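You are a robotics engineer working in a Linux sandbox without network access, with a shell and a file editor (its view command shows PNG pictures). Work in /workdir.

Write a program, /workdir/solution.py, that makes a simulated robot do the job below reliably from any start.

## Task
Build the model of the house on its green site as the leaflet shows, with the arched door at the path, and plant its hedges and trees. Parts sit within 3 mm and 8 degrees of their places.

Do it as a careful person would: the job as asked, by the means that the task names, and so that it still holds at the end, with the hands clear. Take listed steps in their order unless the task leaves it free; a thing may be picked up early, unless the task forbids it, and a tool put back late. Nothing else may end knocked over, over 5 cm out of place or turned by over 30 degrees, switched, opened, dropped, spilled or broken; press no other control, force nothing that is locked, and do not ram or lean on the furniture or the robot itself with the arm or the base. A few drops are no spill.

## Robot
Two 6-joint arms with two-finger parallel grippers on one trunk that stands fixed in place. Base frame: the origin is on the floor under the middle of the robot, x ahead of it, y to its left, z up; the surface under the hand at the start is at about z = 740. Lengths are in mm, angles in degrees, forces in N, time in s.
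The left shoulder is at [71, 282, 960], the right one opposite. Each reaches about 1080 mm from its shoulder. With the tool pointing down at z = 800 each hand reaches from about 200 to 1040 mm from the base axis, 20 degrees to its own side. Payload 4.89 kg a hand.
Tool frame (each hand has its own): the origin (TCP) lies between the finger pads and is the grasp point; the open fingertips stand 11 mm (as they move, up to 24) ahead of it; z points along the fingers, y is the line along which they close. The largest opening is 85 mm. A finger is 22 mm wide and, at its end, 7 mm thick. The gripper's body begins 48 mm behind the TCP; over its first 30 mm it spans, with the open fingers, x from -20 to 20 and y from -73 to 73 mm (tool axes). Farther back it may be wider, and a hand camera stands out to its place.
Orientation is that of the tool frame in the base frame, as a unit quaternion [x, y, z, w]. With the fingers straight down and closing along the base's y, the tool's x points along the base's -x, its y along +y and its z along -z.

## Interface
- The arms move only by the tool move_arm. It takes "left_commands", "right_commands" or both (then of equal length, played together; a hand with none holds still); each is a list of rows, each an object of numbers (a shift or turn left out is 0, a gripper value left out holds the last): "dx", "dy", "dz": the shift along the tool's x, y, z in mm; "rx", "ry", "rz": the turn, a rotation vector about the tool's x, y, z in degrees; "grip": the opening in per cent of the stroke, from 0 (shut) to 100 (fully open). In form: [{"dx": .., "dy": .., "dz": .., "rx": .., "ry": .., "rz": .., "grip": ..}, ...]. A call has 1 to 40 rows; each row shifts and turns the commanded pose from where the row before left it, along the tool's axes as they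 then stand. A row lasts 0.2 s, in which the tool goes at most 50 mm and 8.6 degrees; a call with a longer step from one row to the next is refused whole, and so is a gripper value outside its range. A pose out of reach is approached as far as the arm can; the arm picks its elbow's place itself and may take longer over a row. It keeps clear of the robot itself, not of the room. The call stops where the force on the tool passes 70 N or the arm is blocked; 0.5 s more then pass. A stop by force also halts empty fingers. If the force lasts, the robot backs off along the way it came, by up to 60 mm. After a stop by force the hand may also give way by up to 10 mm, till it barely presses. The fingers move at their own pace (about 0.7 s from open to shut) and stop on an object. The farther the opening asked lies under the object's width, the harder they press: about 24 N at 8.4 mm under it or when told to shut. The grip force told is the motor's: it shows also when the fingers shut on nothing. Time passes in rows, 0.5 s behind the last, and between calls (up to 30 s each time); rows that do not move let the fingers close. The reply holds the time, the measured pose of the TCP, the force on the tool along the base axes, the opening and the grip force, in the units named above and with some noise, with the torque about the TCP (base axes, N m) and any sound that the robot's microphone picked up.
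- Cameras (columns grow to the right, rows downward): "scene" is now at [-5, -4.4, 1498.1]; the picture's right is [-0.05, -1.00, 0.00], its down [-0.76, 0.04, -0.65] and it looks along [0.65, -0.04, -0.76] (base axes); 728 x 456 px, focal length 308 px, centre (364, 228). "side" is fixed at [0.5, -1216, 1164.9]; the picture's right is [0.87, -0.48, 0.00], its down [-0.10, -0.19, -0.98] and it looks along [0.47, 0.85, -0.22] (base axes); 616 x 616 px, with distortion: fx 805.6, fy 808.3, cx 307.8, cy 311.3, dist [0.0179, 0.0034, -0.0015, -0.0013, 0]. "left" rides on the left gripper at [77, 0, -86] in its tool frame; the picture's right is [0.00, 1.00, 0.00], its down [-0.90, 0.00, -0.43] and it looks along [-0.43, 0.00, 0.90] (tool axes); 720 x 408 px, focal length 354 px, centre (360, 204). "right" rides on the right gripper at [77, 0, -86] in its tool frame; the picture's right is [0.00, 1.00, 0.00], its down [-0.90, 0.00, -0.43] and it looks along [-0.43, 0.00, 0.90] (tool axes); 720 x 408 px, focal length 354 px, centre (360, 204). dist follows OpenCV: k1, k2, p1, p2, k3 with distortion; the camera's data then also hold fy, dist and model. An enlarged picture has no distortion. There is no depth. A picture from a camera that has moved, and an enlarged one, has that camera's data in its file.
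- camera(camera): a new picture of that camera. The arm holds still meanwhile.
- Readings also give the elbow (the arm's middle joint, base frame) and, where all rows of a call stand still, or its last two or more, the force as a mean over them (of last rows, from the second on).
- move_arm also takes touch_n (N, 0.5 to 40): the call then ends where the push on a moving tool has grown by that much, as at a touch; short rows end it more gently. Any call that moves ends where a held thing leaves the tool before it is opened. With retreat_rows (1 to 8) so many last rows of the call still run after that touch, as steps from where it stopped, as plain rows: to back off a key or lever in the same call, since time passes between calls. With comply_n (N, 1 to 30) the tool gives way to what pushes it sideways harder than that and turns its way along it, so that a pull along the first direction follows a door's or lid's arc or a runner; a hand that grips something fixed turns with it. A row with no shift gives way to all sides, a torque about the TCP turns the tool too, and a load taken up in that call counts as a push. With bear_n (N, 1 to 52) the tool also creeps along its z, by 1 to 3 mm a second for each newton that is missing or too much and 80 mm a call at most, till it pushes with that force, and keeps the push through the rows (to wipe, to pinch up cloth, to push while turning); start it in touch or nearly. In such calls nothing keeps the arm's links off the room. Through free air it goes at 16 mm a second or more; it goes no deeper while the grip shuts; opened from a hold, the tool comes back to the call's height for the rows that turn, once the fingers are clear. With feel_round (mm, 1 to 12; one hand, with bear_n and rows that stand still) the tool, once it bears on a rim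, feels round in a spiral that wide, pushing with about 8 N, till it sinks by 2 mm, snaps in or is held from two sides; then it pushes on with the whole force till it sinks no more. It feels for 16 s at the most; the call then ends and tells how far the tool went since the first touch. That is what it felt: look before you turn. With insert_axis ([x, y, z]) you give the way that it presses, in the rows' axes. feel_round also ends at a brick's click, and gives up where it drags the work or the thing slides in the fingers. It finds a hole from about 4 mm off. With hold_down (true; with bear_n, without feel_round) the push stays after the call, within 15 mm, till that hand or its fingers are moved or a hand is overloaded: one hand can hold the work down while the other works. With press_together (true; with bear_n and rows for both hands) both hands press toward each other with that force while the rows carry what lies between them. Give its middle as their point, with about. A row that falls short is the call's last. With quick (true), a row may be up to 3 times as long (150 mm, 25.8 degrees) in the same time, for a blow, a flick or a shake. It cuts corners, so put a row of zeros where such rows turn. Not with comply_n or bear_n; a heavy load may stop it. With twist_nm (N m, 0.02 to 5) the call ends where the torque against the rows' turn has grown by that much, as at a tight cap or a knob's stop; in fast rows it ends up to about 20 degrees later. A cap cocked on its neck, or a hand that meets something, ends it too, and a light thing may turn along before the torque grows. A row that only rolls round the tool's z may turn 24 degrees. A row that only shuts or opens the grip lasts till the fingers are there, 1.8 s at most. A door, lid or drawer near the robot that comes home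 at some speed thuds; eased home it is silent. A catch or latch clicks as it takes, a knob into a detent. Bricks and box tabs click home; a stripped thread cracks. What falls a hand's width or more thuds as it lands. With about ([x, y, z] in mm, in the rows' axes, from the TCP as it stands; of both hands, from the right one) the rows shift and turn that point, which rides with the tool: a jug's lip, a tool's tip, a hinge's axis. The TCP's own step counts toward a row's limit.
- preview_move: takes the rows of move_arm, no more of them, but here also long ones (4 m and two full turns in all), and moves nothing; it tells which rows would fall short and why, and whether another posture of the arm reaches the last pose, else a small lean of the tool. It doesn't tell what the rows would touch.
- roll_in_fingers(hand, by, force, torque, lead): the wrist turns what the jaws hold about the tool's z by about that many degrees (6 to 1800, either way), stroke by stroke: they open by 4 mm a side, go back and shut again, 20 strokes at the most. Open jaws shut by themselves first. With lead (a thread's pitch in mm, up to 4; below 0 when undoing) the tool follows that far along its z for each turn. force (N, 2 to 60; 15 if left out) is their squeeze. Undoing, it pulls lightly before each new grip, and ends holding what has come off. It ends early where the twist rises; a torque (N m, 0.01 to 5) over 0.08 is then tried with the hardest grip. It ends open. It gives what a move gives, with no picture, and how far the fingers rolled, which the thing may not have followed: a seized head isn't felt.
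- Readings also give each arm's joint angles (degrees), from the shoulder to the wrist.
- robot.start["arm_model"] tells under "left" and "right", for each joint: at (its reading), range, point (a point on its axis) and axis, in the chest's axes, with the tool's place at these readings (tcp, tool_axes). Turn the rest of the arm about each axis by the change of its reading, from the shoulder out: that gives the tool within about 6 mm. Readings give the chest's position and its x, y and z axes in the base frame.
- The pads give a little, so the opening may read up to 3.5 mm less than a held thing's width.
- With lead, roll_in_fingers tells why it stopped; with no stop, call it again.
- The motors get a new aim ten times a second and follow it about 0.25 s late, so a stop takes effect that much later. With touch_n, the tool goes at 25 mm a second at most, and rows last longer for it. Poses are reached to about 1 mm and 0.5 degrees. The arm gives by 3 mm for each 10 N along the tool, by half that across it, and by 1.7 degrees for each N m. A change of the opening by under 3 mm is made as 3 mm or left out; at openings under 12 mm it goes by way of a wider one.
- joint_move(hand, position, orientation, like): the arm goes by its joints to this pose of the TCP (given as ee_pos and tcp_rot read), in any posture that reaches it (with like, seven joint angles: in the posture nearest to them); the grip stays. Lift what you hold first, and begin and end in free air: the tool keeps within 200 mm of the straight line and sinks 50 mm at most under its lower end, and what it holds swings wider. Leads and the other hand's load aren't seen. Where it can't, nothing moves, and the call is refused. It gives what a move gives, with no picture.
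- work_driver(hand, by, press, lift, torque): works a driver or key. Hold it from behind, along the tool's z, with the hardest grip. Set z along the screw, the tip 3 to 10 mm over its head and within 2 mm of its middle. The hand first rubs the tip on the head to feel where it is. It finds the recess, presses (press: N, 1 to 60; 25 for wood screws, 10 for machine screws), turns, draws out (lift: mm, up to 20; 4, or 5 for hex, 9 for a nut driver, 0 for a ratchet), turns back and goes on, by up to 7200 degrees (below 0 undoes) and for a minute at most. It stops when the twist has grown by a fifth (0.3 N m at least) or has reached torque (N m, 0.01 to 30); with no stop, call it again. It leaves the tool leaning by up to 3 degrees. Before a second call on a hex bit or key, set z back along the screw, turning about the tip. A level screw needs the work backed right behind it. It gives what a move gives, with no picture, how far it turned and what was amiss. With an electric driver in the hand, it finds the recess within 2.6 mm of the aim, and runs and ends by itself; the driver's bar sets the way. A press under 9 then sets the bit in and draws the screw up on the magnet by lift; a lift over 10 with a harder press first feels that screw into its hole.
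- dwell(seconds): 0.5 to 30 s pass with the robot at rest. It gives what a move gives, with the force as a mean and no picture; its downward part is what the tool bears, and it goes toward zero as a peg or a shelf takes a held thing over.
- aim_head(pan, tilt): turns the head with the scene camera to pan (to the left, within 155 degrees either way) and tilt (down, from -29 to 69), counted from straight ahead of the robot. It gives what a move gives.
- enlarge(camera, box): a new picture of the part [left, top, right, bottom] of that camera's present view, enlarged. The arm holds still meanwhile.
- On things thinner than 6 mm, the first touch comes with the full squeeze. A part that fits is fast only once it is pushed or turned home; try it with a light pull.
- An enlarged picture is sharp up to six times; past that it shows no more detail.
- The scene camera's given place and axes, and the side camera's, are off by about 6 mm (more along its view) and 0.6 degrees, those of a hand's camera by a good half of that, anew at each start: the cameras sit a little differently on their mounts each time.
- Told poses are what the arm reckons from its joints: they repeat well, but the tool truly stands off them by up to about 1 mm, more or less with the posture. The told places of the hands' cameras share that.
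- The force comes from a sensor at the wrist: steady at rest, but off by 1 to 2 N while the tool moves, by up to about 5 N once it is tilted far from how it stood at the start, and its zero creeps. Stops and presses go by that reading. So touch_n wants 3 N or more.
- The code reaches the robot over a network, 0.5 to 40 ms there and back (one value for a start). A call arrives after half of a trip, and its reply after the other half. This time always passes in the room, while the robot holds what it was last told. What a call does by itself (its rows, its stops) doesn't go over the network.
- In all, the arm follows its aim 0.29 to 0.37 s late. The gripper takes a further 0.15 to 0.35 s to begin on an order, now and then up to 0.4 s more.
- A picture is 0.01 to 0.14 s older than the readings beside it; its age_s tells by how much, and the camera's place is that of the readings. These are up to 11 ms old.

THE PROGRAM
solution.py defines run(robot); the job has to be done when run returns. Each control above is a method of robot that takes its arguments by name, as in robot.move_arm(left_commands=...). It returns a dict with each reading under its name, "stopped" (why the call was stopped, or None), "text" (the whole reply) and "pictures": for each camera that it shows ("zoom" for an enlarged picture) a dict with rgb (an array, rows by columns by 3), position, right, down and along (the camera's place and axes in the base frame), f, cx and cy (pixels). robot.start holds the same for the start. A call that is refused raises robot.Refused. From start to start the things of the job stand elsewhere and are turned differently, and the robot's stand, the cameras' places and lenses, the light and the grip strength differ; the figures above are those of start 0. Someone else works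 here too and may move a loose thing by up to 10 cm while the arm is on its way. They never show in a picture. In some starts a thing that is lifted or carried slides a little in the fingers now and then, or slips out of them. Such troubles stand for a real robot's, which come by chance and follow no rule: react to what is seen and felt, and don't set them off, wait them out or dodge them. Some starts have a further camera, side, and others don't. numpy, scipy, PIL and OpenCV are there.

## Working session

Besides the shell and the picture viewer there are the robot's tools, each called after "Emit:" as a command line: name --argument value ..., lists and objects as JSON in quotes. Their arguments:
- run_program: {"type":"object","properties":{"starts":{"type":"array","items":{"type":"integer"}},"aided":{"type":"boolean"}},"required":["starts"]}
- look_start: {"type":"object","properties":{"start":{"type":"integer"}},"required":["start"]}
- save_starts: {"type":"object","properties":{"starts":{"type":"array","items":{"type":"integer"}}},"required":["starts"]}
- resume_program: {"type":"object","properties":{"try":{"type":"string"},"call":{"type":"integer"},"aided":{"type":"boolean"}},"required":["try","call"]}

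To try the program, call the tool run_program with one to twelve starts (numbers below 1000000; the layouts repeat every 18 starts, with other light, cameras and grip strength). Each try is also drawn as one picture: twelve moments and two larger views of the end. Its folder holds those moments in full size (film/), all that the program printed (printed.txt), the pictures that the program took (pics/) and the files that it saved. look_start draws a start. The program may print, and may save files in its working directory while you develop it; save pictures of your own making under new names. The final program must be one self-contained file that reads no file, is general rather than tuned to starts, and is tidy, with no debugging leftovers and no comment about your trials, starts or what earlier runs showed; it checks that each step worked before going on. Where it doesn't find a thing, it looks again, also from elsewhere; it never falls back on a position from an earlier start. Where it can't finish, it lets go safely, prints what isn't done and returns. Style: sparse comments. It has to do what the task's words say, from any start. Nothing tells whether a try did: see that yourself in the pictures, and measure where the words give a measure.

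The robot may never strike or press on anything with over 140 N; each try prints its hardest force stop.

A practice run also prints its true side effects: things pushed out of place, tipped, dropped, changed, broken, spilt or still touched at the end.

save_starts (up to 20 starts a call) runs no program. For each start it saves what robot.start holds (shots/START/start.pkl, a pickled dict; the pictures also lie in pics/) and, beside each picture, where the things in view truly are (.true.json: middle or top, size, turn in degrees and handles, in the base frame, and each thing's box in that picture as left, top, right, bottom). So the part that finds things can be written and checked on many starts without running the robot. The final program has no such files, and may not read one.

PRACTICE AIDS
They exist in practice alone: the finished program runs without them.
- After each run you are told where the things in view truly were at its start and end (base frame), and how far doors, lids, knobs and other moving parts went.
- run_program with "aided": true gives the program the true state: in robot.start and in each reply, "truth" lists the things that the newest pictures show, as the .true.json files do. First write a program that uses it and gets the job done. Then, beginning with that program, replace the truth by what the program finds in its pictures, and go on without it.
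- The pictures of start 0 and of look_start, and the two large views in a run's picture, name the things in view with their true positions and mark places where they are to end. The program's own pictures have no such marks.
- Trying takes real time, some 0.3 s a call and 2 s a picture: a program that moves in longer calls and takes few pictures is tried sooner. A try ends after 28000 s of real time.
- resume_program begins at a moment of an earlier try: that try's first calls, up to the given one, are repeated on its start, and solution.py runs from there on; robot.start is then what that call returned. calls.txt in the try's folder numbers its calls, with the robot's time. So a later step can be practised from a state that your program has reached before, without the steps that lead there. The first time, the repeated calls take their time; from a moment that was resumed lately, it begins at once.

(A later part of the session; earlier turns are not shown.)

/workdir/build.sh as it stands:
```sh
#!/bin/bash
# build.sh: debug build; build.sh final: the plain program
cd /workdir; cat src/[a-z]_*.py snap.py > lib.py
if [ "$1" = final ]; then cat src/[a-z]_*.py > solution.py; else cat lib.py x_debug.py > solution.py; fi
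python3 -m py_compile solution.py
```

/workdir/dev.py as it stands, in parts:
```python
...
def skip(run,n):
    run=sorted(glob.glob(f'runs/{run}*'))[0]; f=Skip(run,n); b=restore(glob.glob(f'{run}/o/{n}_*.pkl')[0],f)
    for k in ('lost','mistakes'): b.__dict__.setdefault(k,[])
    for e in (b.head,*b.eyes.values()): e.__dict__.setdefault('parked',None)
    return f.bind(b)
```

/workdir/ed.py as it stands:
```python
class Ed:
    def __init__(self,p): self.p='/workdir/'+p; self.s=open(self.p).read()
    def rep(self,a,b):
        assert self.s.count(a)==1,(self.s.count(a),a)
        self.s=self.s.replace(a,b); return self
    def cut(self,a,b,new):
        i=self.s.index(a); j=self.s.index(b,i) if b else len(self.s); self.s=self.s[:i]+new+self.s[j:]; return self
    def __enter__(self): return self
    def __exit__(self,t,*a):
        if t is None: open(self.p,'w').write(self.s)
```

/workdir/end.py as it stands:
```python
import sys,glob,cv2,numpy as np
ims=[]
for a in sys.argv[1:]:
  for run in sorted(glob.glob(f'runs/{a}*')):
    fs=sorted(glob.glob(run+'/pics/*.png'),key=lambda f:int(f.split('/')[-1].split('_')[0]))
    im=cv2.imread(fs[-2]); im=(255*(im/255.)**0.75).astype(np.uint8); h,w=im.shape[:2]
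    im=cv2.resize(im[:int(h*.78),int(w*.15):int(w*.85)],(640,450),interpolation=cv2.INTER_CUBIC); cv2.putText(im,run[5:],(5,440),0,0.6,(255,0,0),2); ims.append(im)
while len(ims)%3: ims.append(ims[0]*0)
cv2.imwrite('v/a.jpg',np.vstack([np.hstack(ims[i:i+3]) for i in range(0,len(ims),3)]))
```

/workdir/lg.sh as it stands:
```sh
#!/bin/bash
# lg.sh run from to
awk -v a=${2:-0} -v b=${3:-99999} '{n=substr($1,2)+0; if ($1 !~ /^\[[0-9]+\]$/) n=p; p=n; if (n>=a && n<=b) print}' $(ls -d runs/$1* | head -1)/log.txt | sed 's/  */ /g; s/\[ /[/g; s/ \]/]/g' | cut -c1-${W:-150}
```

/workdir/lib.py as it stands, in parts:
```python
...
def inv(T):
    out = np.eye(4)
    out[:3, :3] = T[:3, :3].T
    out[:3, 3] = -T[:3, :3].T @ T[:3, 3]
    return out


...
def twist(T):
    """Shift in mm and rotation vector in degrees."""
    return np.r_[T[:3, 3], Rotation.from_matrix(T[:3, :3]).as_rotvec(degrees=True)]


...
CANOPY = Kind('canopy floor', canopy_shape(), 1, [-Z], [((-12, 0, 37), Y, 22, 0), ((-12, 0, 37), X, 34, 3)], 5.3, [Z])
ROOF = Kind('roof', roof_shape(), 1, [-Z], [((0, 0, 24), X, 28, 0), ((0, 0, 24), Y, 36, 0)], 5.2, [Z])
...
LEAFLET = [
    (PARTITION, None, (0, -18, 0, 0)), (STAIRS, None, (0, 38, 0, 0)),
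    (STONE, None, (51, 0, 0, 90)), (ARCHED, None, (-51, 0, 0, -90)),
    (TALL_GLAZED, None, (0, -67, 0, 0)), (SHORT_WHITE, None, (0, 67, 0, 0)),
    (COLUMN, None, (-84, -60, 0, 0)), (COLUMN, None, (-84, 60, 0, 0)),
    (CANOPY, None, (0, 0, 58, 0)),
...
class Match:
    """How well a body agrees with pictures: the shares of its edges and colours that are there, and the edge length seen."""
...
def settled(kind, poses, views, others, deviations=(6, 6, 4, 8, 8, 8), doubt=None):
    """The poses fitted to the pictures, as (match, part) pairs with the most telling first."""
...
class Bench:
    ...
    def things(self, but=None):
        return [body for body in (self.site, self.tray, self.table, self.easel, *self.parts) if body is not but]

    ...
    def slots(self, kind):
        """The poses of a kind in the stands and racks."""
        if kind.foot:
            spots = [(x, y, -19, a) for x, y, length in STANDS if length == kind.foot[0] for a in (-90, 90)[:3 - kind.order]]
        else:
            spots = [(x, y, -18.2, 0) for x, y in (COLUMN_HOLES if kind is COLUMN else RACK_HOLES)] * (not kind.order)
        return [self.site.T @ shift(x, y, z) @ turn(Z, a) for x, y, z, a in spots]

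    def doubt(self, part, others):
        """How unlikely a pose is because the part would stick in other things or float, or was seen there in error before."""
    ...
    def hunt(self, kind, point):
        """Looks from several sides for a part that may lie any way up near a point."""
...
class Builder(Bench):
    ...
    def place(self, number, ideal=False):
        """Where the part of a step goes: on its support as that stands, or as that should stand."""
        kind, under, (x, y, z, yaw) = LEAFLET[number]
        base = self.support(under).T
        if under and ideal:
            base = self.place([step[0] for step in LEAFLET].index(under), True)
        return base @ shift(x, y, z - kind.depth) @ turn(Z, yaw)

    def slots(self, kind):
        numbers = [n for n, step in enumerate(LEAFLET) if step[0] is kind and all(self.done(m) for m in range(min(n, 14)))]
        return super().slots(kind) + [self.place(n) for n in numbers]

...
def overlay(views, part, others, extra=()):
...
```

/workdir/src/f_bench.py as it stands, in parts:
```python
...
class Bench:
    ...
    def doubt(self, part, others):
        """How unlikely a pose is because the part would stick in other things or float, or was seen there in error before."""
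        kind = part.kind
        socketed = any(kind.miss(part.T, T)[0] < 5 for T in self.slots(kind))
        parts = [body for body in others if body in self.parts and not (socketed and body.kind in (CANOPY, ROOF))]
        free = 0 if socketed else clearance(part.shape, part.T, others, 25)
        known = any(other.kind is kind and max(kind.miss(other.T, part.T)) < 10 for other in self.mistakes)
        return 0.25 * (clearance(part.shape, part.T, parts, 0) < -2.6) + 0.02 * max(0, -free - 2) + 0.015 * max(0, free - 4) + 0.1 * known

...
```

Emit:
resume_program --try "026_start34" --call 520 --aided true

```text
start 34: the program ran to its end; ended at 1133 s after 106 calls; force stops 0; side effects: none; picture: runs/027_start34/film.png
truly, at the start (base frame, mm): arched wall middle [763.0, 192.0, 788.0], turned -90.0 degrees; stone wall middle [720.0, 192.0, 788.0], turned -90.0 degrees; long slatted wall middle [677.0, 192.0, 782.0], turned -90.0 degrees; long slatted wall middle [634.0, 192.0, 782.0], turned -90.0 degrees; short white wall middle [763.0, 334.0, 788.0], turned -90.0 degrees; tall glazed wall middle [720.0, 334.0, 788.0], turned -90.0 degrees; short slatted wall middle [677.0, 334.0, 782.0], turned -90.0 degrees; low glazed wall middle [634.0, 334.0, 782.0], turned -90.0 degrees; partition middle [591.0, 334.0, 784.0], turned -90.0 degrees; staircase middle [509.0, 173.0, 779.0], turned 115.0 degrees; porch column middle [515.0, 356.0, 790.0], turned -90.0 degrees; porch column middle [515.0, 304.0, 790.0], turned -90.0 degrees; canopy floor middle [694.0, -317.0, 777.0], turned 11.0 degrees; flat roof middle [530.0, -322.0, 768.0], turned -90.0 degrees; chimney middle [568.0, 258.0, 774.0], turned 139.0 degrees; hedge middle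 [473.0, 98.0, 764.0], turned -62.0 degrees
truly, at the end (base frame, mm): arched wall middle [649.0, -51.0, 799.0], turned -90.0 degrees; stone wall middle [751.0, -51.0, 799.0], turned -90.0 degrees; long slatted wall middle [751.0, -51.0, 862.0], turned -90.0 degrees; long slatted wall middle [648.0, -51.0, 862.0], turned 90.0 degrees; short white wall middle [701.0, 17.0, 799.0], turned -180.0 degrees; tall glazed wall middle [701.0, -118.0, 799.0], turned 0.0 degrees; short slatted wall middle [700.0, 16.0, 862.0], turned 179.0 degrees; low glazed wall middle [700.0, -118.0, 862.0], turned 180.0 degrees; partition middle [700.0, -69.0, 795.0], turned 0.0 degrees; staircase middle [700.0, -13.0, 795.0], turned -90.0 degrees; porch column middle [616.0, 10.0, 797.0], turned -90.0 degrees; porch column middle [616.0, -110.0, 797.0], turned -90.0 degrees; canopy floor middle [682.0, -51.0, 852.0], turned -90.0 degrees; flat roof middle [700.0, -50.0, 900.0], turned -90.0 degrees; chimney middle [728.0, -4.0, 913.0], turned 180.0 degrees; hedge middle [473.0, 98.0, 764.0], turned -62.0 degrees
roof: a wall under it leans
Traceback (most recent call last):
  File "solution.py", line 2352, in run
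    B = restore(name, Tap(robot)); B.assemble()
                                   ~~~~~~~~~~^^
  File "solution.py", line 2189, in assemble
    self.carry_out(todo[0])
    ~~~~~~~~~~~~~~^^^^^^^^^
  File "solution.py", line 2337, in co
    if os.path.exists('/workdir/stop.txt') and number >= int(open('/workdir/stop.txt').read()): log('DONE', number); raise SystemError
                                                                                                                     ^^^^^^^^^^^^^^^^^
SystemError

246s real, cpu 119, 626 calls, placed 15
```

```bash
cd /workdir && rm -f resume.txt stop.txt; W=150 ./lg.sh 027_start34 | grep -v "  send\|  grip\| measure" | head -40; cat > t15.py <<'E'
import lib
from dev import *
b=skip(sys.argv[1],int(sys.argv[2])); kind=LEAFLET[int(sys.argv[3])][0]
def lf(kind, views, searched, region, ways, bar):
    poses=[T for T in b.slots(kind) if region(T[None,:3,3])]
    print(len(b.slots(kind)),len(poses))
    for m,p in settled(kind,poses,views,b.things(),doubt=b.doubt):
        print(twist(inv(b.site.T)@p.T),m.edges,m.colours,m.quality,b.doubt(p,b.things()),[round(Match(p,[v],b.things()).edges,2) for v in views])
        cv2.imwrite('v/a.jpg',overlay(views[:1]+views[-2:],p,b.things()))
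    sys.exit()
b.look_for=lf
b.hunt(kind,b.place(int(sys.argv[3]))[:3,3])
E
python3 t15.py 026_start29 432 12;  python3 t15.py 026_start34 520 13; ls runs/026_start29/o/*hunt*
```

```text
[520] STEP 13 roof
[521] send r 12 miss [-1.6 -0. -0.8] [0. -0. -0.2] F [-0.3 -0.9 0.6] T [3 0 -2] w 36.3 
[522] grip 85 85.1 [-0.7 -0.6 0.4] 
[526] send l 13 miss [-1.4 0.2 -0.5] [0.3 0.2 -0.] F [0.6 -0.7 -0.2] T [10 13 1] w 85.1 
[528] send l 9 miss [0.7 0.3 -0.8] [0.1 0.2 -0.] F [0. -1.2 -0.1] T [15 1 -2] w 85.1 
[530] send l 13 miss [0.4 0. -0.4] [0.1 -0.2 -0.3] F [1.3 -2.1 -1.4] T [11 10 -1] w 85.1 
[531] send r 13 miss [-0.1 0.5 -0.2] [-0.1 0. -0.1] F [-0.1 1. 0.7] T [-15 -7 3] w 85.1 
[533] send r 9 miss [0.2 0.1 -0.5] [0.1 0.1 -0.] F [-0.6 1.5 1.1] T [-24 -10 3] w 85.1 
[535] send r 13 miss [0.2 -0.4 -0.3] [0. -0.3 -0.1] F [-0.9 -0.2 1.] T [-9 -6 -8] w 85.1 
[535] SURVEY 37s missing ['stone wall']
[541] askew 9 3.9
[541] askew 10 0.3
[541] askew 11 2.3
[541] askew 12 4.4
[541] plan 1s right 12.6 [0. 0. 17.] w36 stance 0.5 t0 o46
[542] send r 13 miss [-1.6 1. -0.4] [0.1 0.2 0.1] F [-0.1 0.4 0.2] T [-7 -4 2] w 85.1 
[545] inspect 1s [3. -0.4 110.1 0.1 -0.1 -0.5] [1.2 -0.2 -1.3 0.]
[545] plan 0s right 11.8 [0. 0. 17.] w36 stance -0.3 t0 o46
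[546] grip 46 46.2 [-0.1 0.5 0.2] 
[547] send r 3 miss [0.5 -0.4 -0.3] [0.1 0.2 0.1] F [-0.4 0.6 0.6] T [-10 -6 1] w 46.2 
[548] send r 15 6 miss [0.2 -0.4 0.2] [-0.1 -0.1 0.1] F [-0.8 0.5 0.9] T [-8 -12 1] w 46.2 
[549] send r 1 miss [0.2 -0.4 0.3] [-0.1 -0.2 0.1] F [-1. 0.5 0.8] T [-9 -16 1] w 46.2 
[550] grip 0 35.9 [-0.7 0.4 0.9] 
[551] send r 8 miss [-0.1 -0.6 -0.2] [-0.1 -0.2 0.1] F [-0.4 0.2 -1.5] T [-5 -6 -1] w 35.9 
[552] send r 16 miss [0.8 -0.4 0.8] [-0. -0.3 -0.] F [-0.4 0.9 -0.7] T [-13 -6 2] w 35.9 
[553] send r 29 4 miss [-0.1 0.2 52.6] [-0. -0.1 -0.] F [-0.3 0.7 0.6] T [-12 -4 4] w 35.9 STOP the force on the tool changed by as much as was asked;
[554] grip 52 52.5 [-0.3 0.5 0.2] 
[555] send r 8 miss [0.9 -0. -0.2] [0. 0. 0.] F [-0.9 0.6 0.1] T [-10 -12 -1] w 52.5 
[555] PUT DOWN
[555] TROUBLE a wall under it leans
[556] send r 10 20 miss [0.4 0.4 -0.3] [0. 0. 0.] F [-0.4 0.8 -0.5] T [-13 -5 -1] w 52.5 
[557] send r 13 miss [1. 0.3 0.4] [0. 0. 0.1] F [-0.4 -0.6 0.5] T [-2 -1 -3] w 52.5 
[558] grip 85 85.1 [-0.3 -0.5 0.4] 
[562] send r 14 miss [-0.3 -0.1 -0.2] [-0.4 -0.1 -0.1] F [-0.5 1.4 1.2] T [-22 -17 9] w 85.1 
[564] send r 15 miss [0.4 -0.4 -0.1] [0.3 0.1 0.1] F [-1. 0.8 0.8] T [-15 -15 -3] w 85.1 
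[566] send r 6 miss [-0. 0.7 0.3] [-0. -0.1 0.1] F [-0.1 -0.6 0.3] T [3 0 -3] w 85.1 
[566] HUNT 44s roof missing 0 (array([-8.8, -269.9, -5.4]), 0, array([1.6, -0.7, -0.3, 0.]))
[569] SURVEY 10s missing ['stone wall']
[569] STEP 13 roof
[572] askew 9 0.1
1 1
[  3.2   -0.49 109.82   0.05  -0.16  -0.55] 0.9316606877872383 0.8193118756936737 0.647956044159169 0.25 [np.float64(0.98), np.float64(0.86), np.float64(0.92), np.float64(0.99), np.float64(0.89)]
runs/026_start29/o/430_hunt.pklTraceback (most recent call last):
  File "/workdir/t15.py", line 3, in <module>
    b=skip(sys.argv[1],int(sys.argv[2])); kind=LEAFLET[int(sys.argv[3])][0]
  File "/workdir/dev.py", line 67, in skip
    run=sorted(glob.glob(f'runs/{run}*'))[0]; f=Skip(run,n); b=restore(glob.glob(f'{run}/o/{n}_*.pkl')[0],f)
                                                                       ~~~~~~~~~~~~~~~~~~~~~~~~~~~~~~~^^^
IndexError: list index out of range
```

```bash
cd /workdir && python3 - <<'E'
from ed import Ed
with Ed('src/f_bench.py') as e:
    e.rep("not (socketed and body.kind in (CANOPY, ROOF))]","not (socketed and {kind, body.kind} & {CANOPY, ROOF})]")
E
./build.sh; python3 t15.py 026_start34 520 13; python3 t15.py 026_start29 430 12
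```

```text
1 1
[  3.2   -0.49 109.82   0.05  -0.16  -0.55] 0.9316606877872383 0.8193118756936737 0.897956044159169 0.0 [np.float64(0.98), np.float64(0.86), np.float64(0.92), np.float64(0.99), np.float64(0.89)]
5 1
[ 0.98 66.38 60.79 -0.45  0.05 -0.34] 0.9020368082612692 0.7801508295625943 0.8654710146516668 0.0 [np.float64(0.99), np.float64(0.84), np.float64(0.93), np.float64(0.93), np.float64(0.88)]
```

Emit:
run_program --starts '[1000,32,4101,5212,6323,7434,8545,9656,10767,11878,12989,14100]' --aided true

```text
start 1000: the program ran to its end; ended at 1430 s after 785 calls; force stops 0; side effects: none; picture: runs/028_start1000/film.png
truly, at the start (base frame, mm): arched wall middle [763.0, 192.0, 788.0], turned -90.0 degrees; stone wall middle [720.0, 192.0, 788.0], turned -90.0 degrees; long slatted wall middle [677.0, 192.0, 782.0], turned -90.0 degrees; long slatted wall middle [634.0, 192.0, 782.0], turned -90.0 degrees; short white wall middle [763.0, 334.0, 788.0], turned -90.0 degrees; tall glazed wall middle [720.0, 334.0, 788.0], turned -90.0 degrees; short slatted wall middle [677.0, 334.0, 782.0], turned -90.0 degrees; low glazed wall middle [634.0, 334.0, 782.0], turned -90.0 degrees; partition middle [591.0, 334.0, 784.0], turned -90.0 degrees; staircase middle [550.0, 190.0, 779.0], turned -111.0 degrees; porch column middle [515.0, 356.0, 790.0], turned -90.0 degrees; porch column middle [515.0, 304.0, 790.0], turned -90.0 degrees; canopy floor middle [686.0, -337.0, 777.0], turned 73.0 degrees; flat roof middle [482.0, -333.0, 768.0], turned 87.0 degrees; chimney middle [603.0, 245.0, 774.0], turned 124.0 degrees; hedge middle [497.0, -37.0, 764.0], turned -111.0 degrees
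truly, at the end (base frame, mm): arched wall middle [649.0, -50.0, 799.0], turned -90.0 degrees; stone wall middle [751.0, -50.0, 799.0], turned 90.0 degrees; long slatted wall middle [750.0, -51.0, 862.0], turned 90.0 degrees; long slatted wall middle [648.0, -51.0, 862.0], turned 90.0 degrees; short white wall middle [700.0, 17.0, 799.0], turned 0.0 degrees; tall glazed wall middle [700.0, -117.0, 799.0], turned 0.0 degrees; short slatted wall middle [700.0, 16.0, 862.0], turned 180.0 degrees; low glazed wall middle [699.0, -118.0, 862.0], turned 0.0 degrees; partition middle [700.0, -68.0, 795.0], turned 180.0 degrees; staircase middle [700.0, -12.0, 795.0], turned -90.0 degrees; porch column middle [616.0, 10.0, 797.0], turned -90.0 degrees; porch column middle [616.0, -110.0, 797.0], turned -90.0 degrees; canopy floor middle [682.0, -51.0, 852.0], turned -90.0 degrees; flat roof middle [700.0, -51.0, 900.0], turned -90.0 degrees; chimney middle [727.0, -4.0, 913.0], turned -180.0 degrees; hedge middle [573.0, 25.0, 780.0], turned 90.0 degrees
partition: it slipped out of the fingers
short white wall: it slipped out of the fingers
round tree: it slipped out of the fingers
round tree: it sits badly in the fingers
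The house is built and planted.
2741s real, cpu 486, 785 calls, placed 20

start 32: the program ran to its end; ended at 1150 s after 686 calls; force stops 0; side effects: none; picture: runs/028_start32/film.png
truly, at the start (base frame, mm): arched wall middle [763.0, 292.0, 788.0], turned -90.0 degrees; stone wall middle [720.0, 292.0, 788.0], turned -90.0 degrees; long slatted wall middle [677.0, 292.0, 782.0], turned -90.0 degrees; long slatted wall middle [634.0, 292.0, 782.0], turned -90.0 degrees; short white wall middle [763.0, 434.0, 788.0], turned -90.0 degrees; tall glazed wall middle [720.0, 434.0, 788.0], turned -90.0 degrees; short slatted wall middle [677.0, 434.0, 782.0], turned -90.0 degrees; low glazed wall middle [634.0, 434.0, 782.0], turned -90.0 degrees; partition middle [591.0, 434.0, 784.0], turned -90.0 degrees; staircase middle [468.0, 328.0, 779.0], turned -94.0 degrees; porch column middle [515.0, 456.0, 790.0], turned -90.0 degrees; porch column middle [515.0, 404.0, 790.0], turned -90.0 degrees; canopy floor middle [703.0, -222.0, 777.0], turned -90.0 degrees; flat roof middle [530.0, -222.0, 768.0], turned -90.0 degrees; chimney middle [577.0, 370.0, 774.0], turned 162.0 degrees; hedge middle [513.0, 159.0, 764.0], turned 95.0 degrees
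truly, at the end (base frame, mm): arched wall middle [649.0, 50.0, 799.0], turned -90.0 degrees; stone wall middle [751.0, 50.0, 799.0], turned -90.0 degrees; long slatted wall middle [751.0, 49.0, 862.0], turned 90.0 degrees; long slatted wall middle [649.0, 49.0, 862.0], turned -90.0 degrees; short white wall middle [700.0, 117.0, 799.0], turned 180.0 degrees; tall glazed wall middle [700.0, -18.0, 799.0], turned 180.0 degrees; short slatted wall middle [700.0, 116.0, 862.0], turned 180.0 degrees; low glazed wall middle [700.0, -18.0, 862.0], turned -180.0 degrees; partition middle [700.0, 32.0, 795.0], turned 0.0 degrees; staircase middle [700.0, 87.0, 795.0], turned -90.0 degrees; porch column middle [616.0, 110.0, 797.0], turned -90.0 degrees; porch column middle [616.0, -11.0, 797.0], turned -90.0 degrees; canopy floor middle [682.0, 49.0, 852.0], turned -90.0 degrees; flat roof middle [700.0, 49.0, 900.0], turned -90.0 degrees; chimney middle [727.0, 95.0, 913.0], turned -90.0 degrees; hedge middle [573.0, 124.0, 780.0], turned 90.0 degrees
The house is built and planted.
2306s real, cpu 356, 686 calls, placed 20

start 4101: the program ran to its end; ended at 1269 s after 749 calls; force stops 0; side effects: none; picture: runs/028_start4101/film.png
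truly, at the start (base frame, mm): arched wall middle [763.0, 192.0, 788.0], turned -90.0 degrees; stone wall middle [720.0, 192.0, 788.0], turned -90.0 degrees; long slatted wall middle [677.0, 192.0, 782.0], turned -90.0 degrees; long slatted wall middle [634.0, 192.0, 782.0], turned -90.0 degrees; short white wall middle [763.0, 334.0, 788.0], turned -90.0 degrees; tall glazed wall middle [720.0, 334.0, 788.0], turned -90.0 degrees; short slatted wall middle [677.0, 334.0, 782.0], turned -90.0 degrees; low glazed wall middle [634.0, 334.0, 782.0], turned -90.0 degrees; partition middle [591.0, 334.0, 784.0], turned -90.0 degrees; staircase middle [473.0, 364.0, 779.0], turned -166.0 degrees; porch column middle [515.0, 356.0, 790.0], turned -90.0 degrees; porch column middle [515.0, 304.0, 790.0], turned -90.0 degrees; canopy floor middle [703.0, -322.0, 777.0], turned -90.0 degrees; flat roof middle [530.0, -322.0, 768.0], turned -90.0 degrees; chimney middle [580.0, 247.0, 774.0], turned 50.0 degrees; hedge middle [496.0, 58.0, 764.0], turned -111.0 degrees
truly, at the end (base frame, mm): arched wall middle [649.0, -50.0, 799.0], turned -90.0 degrees; stone wall middle [751.0, -50.0, 799.0], turned 90.0 degrees; long slatted wall middle [751.0, -51.0, 862.0], turned -90.0 degrees; long slatted wall middle [648.0, -50.0, 862.0], turned -90.0 degrees; short white wall middle [700.0, 17.0, 799.0], turned 180.0 degrees; tall glazed wall middle [699.0, -117.0, 799.0], turned 180.0 degrees; short slatted wall middle [700.0, 17.0, 862.0], turned 180.0 degrees; low glazed wall middle [699.0, -118.0, 862.0], turned 0.0 degrees; partition middle [699.0, -68.0, 795.0], turned 0.0 degrees; staircase middle [699.0, -12.0, 795.0], turned -90.0 degrees; porch column middle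 [616.0, 10.0, 797.0], turned -90.0 degrees; porch column middle [616.0, -110.0, 797.0], turned -90.0 degrees; canopy floor middle [681.0, -50.0, 852.0], turned -90.0 degrees; flat roof middle [699.0, -51.0, 900.0], turned -90.0 degrees; chimney middle [727.0, -5.0, 913.0], turned 90.0 degrees; hedge middle [572.0, 25.0, 780.0], turned -90.0 degrees
stone wall: it slipped out of the fingers
stone wall: it is not where it was
The house is built and planted.
2666s real, cpu 477, 749 calls, placed 20

start 5212: the program ran to its end; ended at 1086 s after 683 calls; force stops 0; side effects: none; picture: runs/028_start5212/film.png
truly, at the start (base frame, mm): arched wall middle [763.0, 192.0, 788.0], turned -90.0 degrees; stone wall middle [720.0, 192.0, 788.0], turned -90.0 degrees; long slatted wall middle [677.0, 192.0, 782.0], turned -90.0 degrees; long slatted wall middle [634.0, 192.0, 782.0], turned -90.0 degrees; short white wall middle [763.0, 334.0, 788.0], turned -90.0 degrees; tall glazed wall middle [720.0, 334.0, 788.0], turned -90.0 degrees; short slatted wall middle [677.0, 334.0, 782.0], turned -90.0 degrees; low glazed wall middle [634.0, 334.0, 782.0], turned -90.0 degrees; partition middle [591.0, 334.0, 784.0], turned -90.0 degrees; staircase middle [550.0, 190.0, 779.0], turned -111.0 degrees; porch column middle [515.0, 356.0, 790.0], turned -90.0 degrees; porch column middle [515.0, 304.0, 790.0], turned -90.0 degrees; canopy floor middle [686.0, -337.0, 777.0], turned 73.0 degrees; flat roof middle [482.0, -333.0, 768.0], turned 87.0 degrees; chimney middle [603.0, 245.0, 774.0], turned 124.0 degrees; hedge middle [497.0, -37.0, 764.0], turned -111.0 degrees
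truly, at the end (base frame, mm): arched wall middle [649.0, -50.0, 799.0], turned -90.0 degrees; stone wall middle [751.0, -50.0, 799.0], turned -90.0 degrees; long slatted wall middle [751.0, -50.0, 862.0], turned 90.0 degrees; long slatted wall middle [649.0, -51.0, 862.0], turned 90.0 degrees; short white wall middle [699.0, 17.0, 799.0], turned 0.0 degrees; tall glazed wall middle [700.0, -117.0, 799.0], turned 0.0 degrees; short slatted wall middle [700.0, 17.0, 862.0], turned -180.0 degrees; low glazed wall middle [701.0, -117.0, 862.0], turned 0.0 degrees; partition middle [700.0, -68.0, 795.0], turned 0.0 degrees; staircase middle [700.0, -12.0, 795.0], turned -90.0 degrees; porch column middle [616.0, 10.0, 797.0], turned -90.0 degrees; porch column middle [616.0, -110.0, 797.0], turned -90.0 degrees; canopy floor middle [682.0, -50.0, 852.0], turned -90.0 degrees; flat roof middle [700.0, -50.0, 900.0], turned -90.0 degrees; chimney middle [727.0, -4.0, 913.0], turned -180.0 degrees; hedge middle [573.0, 25.0, 780.0], turned 90.0 degrees
The house is built and planted.
2288s real, cpu 333, 683 calls, placed 20

start 6323: the program ran to its end; ended at 1205 s after 737 calls; force stops 0; side effects: none; picture: runs/028_start6323/film.png
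truly, at the start (base frame, mm): arched wall middle [763.0, 192.0, 788.0], turned -90.0 degrees; stone wall middle [720.0, 192.0, 788.0], turned -90.0 degrees; long slatted wall middle [677.0, 192.0, 782.0], turned -90.0 degrees; long slatted wall middle [634.0, 192.0, 782.0], turned -90.0 degrees; short white wall middle [763.0, 334.0, 788.0], turned -90.0 degrees; tall glazed wall middle [720.0, 334.0, 788.0], turned -90.0 degrees; short slatted wall middle [677.0, 334.0, 782.0], turned -90.0 degrees; low glazed wall middle [634.0, 334.0, 782.0], turned -90.0 degrees; partition middle [591.0, 334.0, 784.0], turned -90.0 degrees; staircase middle [542.0, 187.0, 779.0], turned 14.0 degrees; porch column middle [515.0, 356.0, 790.0], turned -90.0 degrees; porch column middle [515.0, 304.0, 790.0], turned -90.0 degrees; canopy floor middle [703.0, -322.0, 777.0], turned -90.0 degrees; flat roof middle [530.0, -322.0, 768.0], turned -90.0 degrees; chimney middle [566.0, 270.0, 774.0], turned -109.0 degrees; hedge middle [455.0, 83.0, 763.0], turned -39.0 degrees
truly, at the end (base frame, mm): arched wall middle [649.0, -50.0, 799.0], turned -90.0 degrees; stone wall middle [751.0, -50.0, 799.0], turned 90.0 degrees; long slatted wall middle [751.0, -51.0, 862.0], turned 90.0 degrees; long slatted wall middle [649.0, -51.0, 862.0], turned 90.0 degrees; short white wall middle [700.0, 17.0, 799.0], turned -180.0 degrees; tall glazed wall middle [700.0, -117.0, 799.0], turned 0.0 degrees; short slatted wall middle [701.0, 16.0, 862.0], turned 180.0 degrees; low glazed wall middle [700.0, -118.0, 862.0], turned 0.0 degrees; partition middle [700.0, -68.0, 795.0], turned 0.0 degrees; staircase middle [700.0, -12.0, 795.0], turned -90.0 degrees; porch column middle [616.0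, 10.0, 797.0], turned -76.0 degrees; porch column middle [616.0, -110.0, 797.0], turned -90.0 degrees; canopy floor middle [682.0, -51.0, 852.0], turned -90.0 degrees; flat roof middle [699.0, -51.0, 900.0], turned -90.0 degrees; chimney middle [727.0, -5.0, 913.0], turned 0.0 degrees; hedge middle [573.0, 25.0, 780.0], turned -90.0 degrees
The house is built and planted.
2473s real, cpu 374, 737 calls, placed 20

start 7434: the program ran to its end; ended at 1045 s after 676 calls; force stops 0; side effects: none; picture: runs/028_start7434/film.png
truly, at the start (base frame, mm): arched wall middle [763.0, 192.0, 788.0], turned -90.0 degrees; stone wall middle [720.0, 192.0, 788.0], turned -90.0 degrees; long slatted wall middle [677.0, 192.0, 782.0], turned -90.0 degrees; long slatted wall middle [634.0, 192.0, 782.0], turned -90.0 degrees; short white wall middle [763.0, 334.0, 788.0], turned -90.0 degrees; tall glazed wall middle [720.0, 334.0, 788.0], turned -90.0 degrees; short slatted wall middle [677.0, 334.0, 782.0], turned -90.0 degrees; low glazed wall middle [634.0, 334.0, 782.0], turned -90.0 degrees; partition middle [591.0, 334.0, 784.0], turned -90.0 degrees; staircase middle [510.0, 144.0, 779.0], turned -34.0 degrees; porch column middle [515.0, 356.0, 790.0], turned -90.0 degrees; porch column middle [515.0, 304.0, 790.0], turned -90.0 degrees; canopy floor middle [698.0, -347.0, 777.0], turned 9.0 degrees; flat roof middle [530.0, -322.0, 768.0], turned -90.0 degrees; chimney middle [565.0, 235.0, 774.0], turned -90.0 degrees; hedge middle [516.0, 66.0, 764.0], turned -89.0 degrees
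truly, at the end (base frame, mm): arched wall middle [649.0, -50.0, 799.0], turned -90.0 degrees; stone wall middle [751.0, -50.0, 799.0], turned -90.0 degrees; long slatted wall middle [751.0, -51.0, 862.0], turned -90.0 degrees; long slatted wall middle [648.0, -51.0, 862.0], turned -90.0 degrees; short white wall middle [700.0, 17.0, 799.0], turned 0.0 degrees; tall glazed wall middle [700.0, -118.0, 799.0], turned -180.0 degrees; short slatted wall middle [700.0, 16.0, 862.0], turned 180.0 degrees; low glazed wall middle [700.0, -118.0, 862.0], turned 0.0 degrees; partition middle [700.0, -68.0, 795.0], turned 0.0 degrees; staircase middle [700.0, -13.0, 795.0], turned -90.0 degrees; porch column middle [616.0, 10.0, 797.0], turned -90.0 degrees; porch column middle [616.0, -110.0, 797.0], turned -90.0 degrees; canopy floor middle [682.0, -51.0, 852.0], turned -90.0 degrees; flat roof middle [699.0, -51.0, 900.0], turned -90.0 degrees; chimney middle [727.0, -5.0, 913.0], turned 0.0 degrees; hedge middle [573.0, 24.0, 780.0], turned -90.0 degrees
The house is built and planted.
2259s real, cpu 325, 676 calls, placed 20

start 8545: the program ran to its end; ended at 1154 s after 708 calls; force stops 0; side effects: none; picture: runs/028_start8545/film.png
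truly, at the start (base frame, mm): arched wall middle [813.0, 142.0, 788.0], turned -90.0 degrees; stone wall middle [770.0, 142.0, 788.0], turned -90.0 degrees; long slatted wall middle [727.0, 142.0, 782.0], turned -90.0 degrees; long slatted wall middle [684.0, 142.0, 782.0], turned -90.0 degrees; short white wall middle [813.0, 284.0, 788.0], turned -90.0 degrees; tall glazed wall middle [770.0, 284.0, 788.0], turned -90.0 degrees; short slatted wall middle [727.0, 284.0, 782.0], turned -90.0 degrees; low glazed wall middle [684.0, 284.0, 782.0], turned -90.0 degrees; partition middle [641.0, 284.0, 784.0], turned -90.0 degrees; staircase middle [543.0, 181.0, 779.0], turned 54.0 degrees; porch column middle [565.0, 306.0, 790.0], turned -90.0 degrees; porch column middle [565.0, 254.0, 790.0], turned -90.0 degrees; canopy floor middle [753.0, -372.0, 777.0], turned -90.0 degrees; flat roof middle [580.0, -372.0, 768.0], turned -90.0 degrees; chimney middle [633.0, 215.0, 774.0], turned -50.0 degrees; hedge middle [529.0, -50.0, 764.0], turned 135.0 degrees
truly, at the end (base frame, mm): arched wall middle [699.0, -100.0, 799.0], turned -90.0 degrees; stone wall middle [801.0, -100.0, 799.0], turned -90.0 degrees; long slatted wall middle [801.0, -101.0, 862.0], turned 90.0 degrees; long slatted wall middle [698.0, -100.0, 862.0], turned 90.0 degrees; short white wall middle [750.0, -33.0, 799.0], turned -180.0 degrees; tall glazed wall middle [750.0, -167.0, 799.0], turned 0.0 degrees; short slatted wall middle [750.0, -33.0, 862.0], turned -180.0 degrees; low glazed wall middle [750.0, -168.0, 862.0], turned 180.0 degrees; partition middle [750.0, -118.0, 795.0], turned -180.0 degrees; staircase middle [749.0, -62.0, 795.0], turned -90.0 degrees; porch column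 middle [666.0, -40.0, 797.0], turned -90.0 degrees; porch column middle [666.0, -160.0, 797.0], turned -90.0 degrees; canopy floor middle [731.0, -100.0, 852.0], turned -90.0 degrees; flat roof middle [749.0, -100.0, 900.0], turned -90.0 degrees; chimney middle [777.0, -54.0, 913.0], turned 0.0 degrees; hedge middle [623.0, -25.0, 780.0], turned -90.0 degrees
canopy floor: it slipped out of the fingers
The house is built and planted.
2402s real, cpu 362, 708 calls, placed 20

start 9656: the program ran to its end; ended at 1204 s after 711 calls; force stops 0; side effects: none; picture: runs/028_start9656/film.png
truly, at the start (base frame, mm): arched wall middle [763.0, 292.0, 788.0], turned -90.0 degrees; stone wall middle [720.0, 292.0, 788.0], turned -90.0 degrees; long slatted wall middle [677.0, 292.0, 782.0], turned -90.0 degrees; long slatted wall middle [634.0, 292.0, 782.0], turned -90.0 degrees; short white wall middle [763.0, 434.0, 788.0], turned -90.0 degrees; tall glazed wall middle [720.0, 434.0, 788.0], turned -90.0 degrees; short slatted wall middle [677.0, 434.0, 782.0], turned -90.0 degrees; low glazed wall middle [634.0, 434.0, 782.0], turned -90.0 degrees; partition middle [591.0, 434.0, 784.0], turned -90.0 degrees; staircase middle [462.0, 331.0, 779.0], turned 176.0 degrees; porch column middle [515.0, 456.0, 790.0], turned -90.0 degrees; porch column middle [515.0, 404.0, 790.0], turned -90.0 degrees; canopy floor middle [687.0, -246.0, 777.0], turned -174.0 degrees; flat roof middle [530.0, -222.0, 768.0], turned -90.0 degrees; chimney middle [557.0, 367.0, 774.0], turned -85.0 degrees; hedge middle [488.0, 133.0, 764.0], turned -108.0 degrees
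truly, at the end (base frame, mm): arched wall middle [649.0, 50.0, 799.0], turned -90.0 degrees; stone wall middle [751.0, 50.0, 799.0], turned 90.0 degrees; long slatted wall middle [751.0, 50.0, 862.0], turned 90.0 degrees; long slatted wall middle [648.0, 50.0, 862.0], turned 90.0 degrees; short white wall middle [700.0, 117.0, 799.0], turned 180.0 degrees; tall glazed wall middle [700.0, -17.0, 799.0], turned 180.0 degrees; short slatted wall middle [699.0, 117.0, 862.0], turned -180.0 degrees; low glazed wall middle [700.0, -17.0, 862.0], turned 0.0 degrees; partition middle [700.0, 32.0, 795.0], turned 0.0 degrees; staircase middle [700.0, 88.0, 795.0], turned -90.0 degrees; porch column middle [616.0, 110.0, 797.0], turned -90.0 degrees; porch column middle [616.0, -10.0, 797.0], turned -90.0 degrees; canopy floor middle [682.0, 50.0, 852.0], turned -90.0 degrees; flat roof middle [700.0, 50.0, 900.0], turned -90.0 degrees; chimney middle [727.0, 96.0, 913.0], turned 0.0 degrees; hedge middle [573.0, 125.0, 780.0], turned -90.0 degrees
staircase: it slipped out of the fingers
The house is built and planted.
2693s real, cpu 510, 711 calls, placed 20

start 10767: the program ran to its end; ended at 1117 s after 677 calls; force stops 0; side effects: none; picture: runs/028_start10767/film.png
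truly, at the start (base frame, mm): arched wall middle [813.0, 142.0, 788.0], turned -90.0 degrees; stone wall middle [770.0, 142.0, 788.0], turned -90.0 degrees; long slatted wall middle [727.0, 142.0, 782.0], turned -90.0 degrees; long slatted wall middle [684.0, 142.0, 782.0], turned -90.0 degrees; short white wall middle [813.0, 284.0, 788.0], turned -90.0 degrees; tall glazed wall middle [770.0, 284.0, 788.0], turned -90.0 degrees; short slatted wall middle [727.0, 284.0, 782.0], turned -90.0 degrees; low glazed wall middle [684.0, 284.0, 782.0], turned -90.0 degrees; partition middle [641.0, 284.0, 784.0], turned -90.0 degrees; staircase middle [545.0, 32.0, 779.0], turned 51.0 degrees; porch column middle [565.0, 306.0, 790.0], turned -90.0 degrees; porch column middle [565.0, 254.0, 790.0], turned -90.0 degrees; canopy floor middle [753.0, -372.0, 777.0], turned -90.0 degrees; flat roof middle [571.0, -380.0, 768.0], turned -161.0 degrees; chimney middle [652.0, 206.0, 774.0], turned -52.0 degrees; hedge middle [557.0, -77.0, 764.0], turned 81.0 degrees
truly, at the end (base frame, mm): arched wall middle [699.0, -100.0, 799.0], turned -90.0 degrees; stone wall middle [801.0, -100.0, 799.0], turned -90.0 degrees; long slatted wall middle [801.0, -100.0, 862.0], turned -90.0 degrees; long slatted wall middle [699.0, -100.0, 862.0], turned -90.0 degrees; short white wall middle [750.0, -33.0, 799.0], turned -180.0 degrees; tall glazed wall middle [750.0, -167.0, 799.0], turned 0.0 degrees; short slatted wall middle [749.0, -33.0, 862.0], turned 180.0 degrees; low glazed wall middle [750.0, -167.0, 862.0], turned 0.0 degrees; partition middle [749.0, -118.0, 795.0], turned -180.0 degrees; staircase middle [750.0, -62.0, 795.0], turned -90.0 degrees; porch column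 middle [666.0, -40.0, 797.0], turned -90.0 degrees; porch column middle [666.0, -160.0, 797.0], turned -90.0 degrees; canopy floor middle [732.0, -100.0, 852.0], turned -90.0 degrees; flat roof middle [749.0, -101.0, 900.0], turned -90.0 degrees; chimney middle [777.0, -55.0, 913.0], turned 0.0 degrees; hedge middle [623.0, -25.0, 780.0], turned -90.0 degrees
The house is built and planted.
2302s real, cpu 338, 677 calls, placed 20

start 11878: the program ran to its end; ended at 1183 s after 720 calls; force stops 0; side effects: none; picture: runs/028_start11878/film.png
truly, at the start (base frame, mm): arched wall middle [763.0, 192.0, 788.0], turned -90.0 degrees; stone wall middle [720.0, 192.0, 788.0], turned -90.0 degrees; long slatted wall middle [677.0, 192.0, 782.0], turned -90.0 degrees; long slatted wall middle [634.0, 192.0, 782.0], turned -90.0 degrees; short white wall middle [763.0, 334.0, 788.0], turned -90.0 degrees; tall glazed wall middle [720.0, 334.0, 788.0], turned -90.0 degrees; short slatted wall middle [677.0, 334.0, 782.0], turned -90.0 degrees; low glazed wall middle [634.0, 334.0, 782.0], turned -90.0 degrees; partition middle [591.0, 334.0, 784.0], turned -90.0 degrees; staircase middle [509.0, 173.0, 779.0], turned 115.0 degrees; porch column middle [515.0, 356.0, 790.0], turned -90.0 degrees; porch column middle [515.0, 304.0, 790.0], turned -90.0 degrees; canopy floor middle [694.0, -317.0, 777.0], turned 11.0 degrees; flat roof middle [530.0, -322.0, 768.0], turned -90.0 degrees; chimney middle [568.0, 258.0, 774.0], turned 139.0 degrees; hedge middle [473.0, 98.0, 764.0], turned -62.0 degrees
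truly, at the end (base frame, mm): arched wall middle [649.0, -50.0, 799.0], turned -90.0 degrees; stone wall middle [751.0, -50.0, 799.0], turned -90.0 degrees; long slatted wall middle [750.0, -51.0, 862.0], turned 90.0 degrees; long slatted wall middle [648.0, -51.0, 862.0], turned 90.0 degrees; short white wall middle [700.0, 17.0, 799.0], turned -180.0 degrees; tall glazed wall middle [700.0, -117.0, 799.0], turned 180.0 degrees; short slatted wall middle [699.0, 16.0, 862.0], turned -180.0 degrees; low glazed wall middle [699.0, -118.0, 862.0], turned 0.0 degrees; partition middle [700.0, -68.0, 795.0], turned 0.0 degrees; staircase middle [700.0, -12.0, 795.0], turned -90.0 degrees; porch column middle [616.0, 10.0, 797.0], turned -90.0 degrees; porch column middle [616.0, -110.0, 797.0], turned -90.0 degrees; canopy floor middle [682.0, -51.0, 852.0], turned -90.0 degrees; flat roof middle [699.0, -51.0, 900.0], turned -90.0 degrees; chimney middle [727.0, -5.0, 913.0], turned -180.0 degrees; hedge middle [573.0, 25.0, 780.0], turned -90.0 degrees
round tree: it is not where it was
round tree: stopped on the way
The house is built and planted.
2544s real, cpu 427, 720 calls, placed 20

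start 12989: the program ran to its end; ended at 1345 s after 723 calls; force stops 0; side effects: none; picture: runs/028_start12989/film.png
truly, at the start (base frame, mm): arched wall middle [863.0, 242.0, 788.0], turned -90.0 degrees; stone wall middle [820.0, 242.0, 788.0], turned -90.0 degrees; long slatted wall middle [777.0, 242.0, 782.0], turned -90.0 degrees; long slatted wall middle [734.0, 242.0, 782.0], turned -90.0 degrees; short white wall middle [863.0, 384.0, 788.0], turned -90.0 degrees; tall glazed wall middle [820.0, 384.0, 788.0], turned -90.0 degrees; short slatted wall middle [777.0, 384.0, 782.0], turned -90.0 degrees; low glazed wall middle [734.0, 384.0, 782.0], turned -90.0 degrees; partition middle [691.0, 384.0, 784.0], turned -90.0 degrees; staircase middle [539.0, 413.0, 774.0], turned -81.0 degrees; porch column middle [615.0, 406.0, 790.0], turned -90.0 degrees; porch column middle [615.0, 354.0, 790.0], turned -90.0 degrees; canopy floor middle [803.0, -272.0, 777.0], turned -90.0 degrees; flat roof middle [615.0, -269.0, 768.0], turned -177.0 degrees; chimney middle [667.0, 326.0, 774.0], turned -86.0 degrees; hedge middle [562.0, 111.0, 764.0], turned -60.0 degrees
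truly, at the end (base frame, mm): arched wall middle [749.0, 0.0, 799.0], turned -90.0 degrees; stone wall middle [851.0, 0.0, 799.0], turned 90.0 degrees; long slatted wall middle [850.0, 0.0, 862.0], turned -90.0 degrees; long slatted wall middle [748.0, 0.0, 862.0], turned -90.0 degrees; short white wall middle [800.0, 67.0, 799.0], turned 0.0 degrees; tall glazed wall middle [800.0, -67.0, 799.0], turned 0.0 degrees; short slatted wall middle [800.0, 67.0, 862.0], turned 0.0 degrees; low glazed wall middle [799.0, -67.0, 862.0], turned 0.0 degrees; partition middle [799.0, -18.0, 795.0], turned 0.0 degrees; staircase middle [799.0, 38.0, 795.0], turned -90.0 degrees; porch column middle [716.0, 60.0, 797.0], turned -90.0 degrees; porch column middle [715.0, -60.0, 797.0], turned -90.0 degrees; canopy floor middle [781.0, 0.0, 852.0], turned -90.0 degrees; flat roof middle [799.0, -1.0, 900.0], turned -90.0 degrees; chimney middle [827.0, 46.0, 913.0], turned 0.0 degrees; hedge middle [673.0, 75.0, 780.0], turned -90.0 degrees
The house is built and planted.
3538s real, cpu 995, 723 calls, placed 20

start 14100: the program ran to its end; ended at 1162 s after 703 calls; force stops 0; side effects: none; picture: runs/028_start14100/film.png
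truly, at the start (base frame, mm): arched wall middle [763.0, 142.0, 788.0], turned -90.0 degrees; stone wall middle [720.0, 142.0, 788.0], turned -90.0 degrees; long slatted wall middle [677.0, 142.0, 782.0], turned -90.0 degrees; long slatted wall middle [634.0, 142.0, 782.0], turned -90.0 degrees; short white wall middle [763.0, 284.0, 788.0], turned -90.0 degrees; tall glazed wall middle [720.0, 284.0, 788.0], turned -90.0 degrees; short slatted wall middle [677.0, 284.0, 782.0], turned -90.0 degrees; low glazed wall middle [634.0, 284.0, 782.0], turned -90.0 degrees; partition middle [591.0, 284.0, 784.0], turned -90.0 degrees; staircase middle [504.0, 134.0, 779.0], turned -90.0 degrees; porch column middle [515.0, 306.0, 790.0], turned -90.0 degrees; porch column middle [515.0, 254.0, 790.0], turned -90.0 degrees; canopy floor middle [703.0, -372.0, 777.0], turned -90.0 degrees; flat roof middle [536.0, -393.0, 768.0], turned 80.0 degrees; chimney middle [565.0, 185.0, 774.0], turned -90.0 degrees; hedge middle [449.0, -6.0, 761.0], turned 150.0 degrees
truly, at the end (base frame, mm): arched wall middle [649.0, -100.0, 799.0], turned -90.0 degrees; stone wall middle [751.0, -100.0, 799.0], turned -90.0 degrees; long slatted wall middle [750.0, -100.0, 862.0], turned 90.0 degrees; long slatted wall middle [648.0, -100.0, 862.0], turned 90.0 degrees; short white wall middle [700.0, -33.0, 799.0], turned 180.0 degrees; tall glazed wall middle [700.0, -167.0, 799.0], turned 0.0 degrees; short slatted wall middle [699.0, -33.0, 862.0], turned 180.0 degrees; low glazed wall middle [699.0, -167.0, 862.0], turned 180.0 degrees; partition middle [700.0, -118.0, 795.0], turned 0.0 degrees; staircase middle [700.0, -62.0, 795.0], turned -90.0 degrees; porch column middle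 [616.0, -40.0, 797.0], turned -77.0 degrees; porch column middle [616.0, -160.0, 797.0], turned -90.0 degrees; canopy floor middle [681.0, -100.0, 852.0], turned -90.0 degrees; flat roof middle [700.0, -100.0, 900.0], turned -90.0 degrees; chimney middle [728.0, -54.0, 913.0], turned 0.0 degrees; hedge middle [572.0, -25.0, 780.0], turned 90.0 degrees
partition: it slipped out of the fingers
The house is built and planted.
2412s real, cpu 363, 703 calls, placed 20
```

```bash
cd /workdir && ls && ls runs | tail -5 && python3 end.py 028 && wc -l src/*.py
```

```text
__pycache__
build.sh
cal7.pkl
cal7b.pkl
col.py
colours.pkl
colours2.pkl
dev.py
dimfit.py
ed.py
end.py
ev.py
exp_base.py
explore_base.py
fit2.py
fit3.py
fit3h.py
fit_site.py
leaf.py
lean.py
lg.sh
lib.py
m1.py
m2.py
m3.py
m4.py
ov.py
pics
runs
shots
snap.py
solution.py
src
src_v1
src_v2
start0
t.py
t10.py
t11.py
t12.py
t13.py
t14.py
t15.py
t2.py
t3.py
t4.py
t5.py
t6.py
t7.py
t8.py
t9.py
tl.py
tools.py
v
x_collect.py
x_debug.py
028_start5212
028_start6323
028_start7434
028_start8545
028_start9656
   566 src/a_core.py
   154 src/b_models.py
    98 src/b_parts.py
   267 src/c_find.py
   205 src/d_arms.py
   166 src/e_plan.py
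   338 src/f_bench.py
   420 src/g_build.py
  2214 total
```

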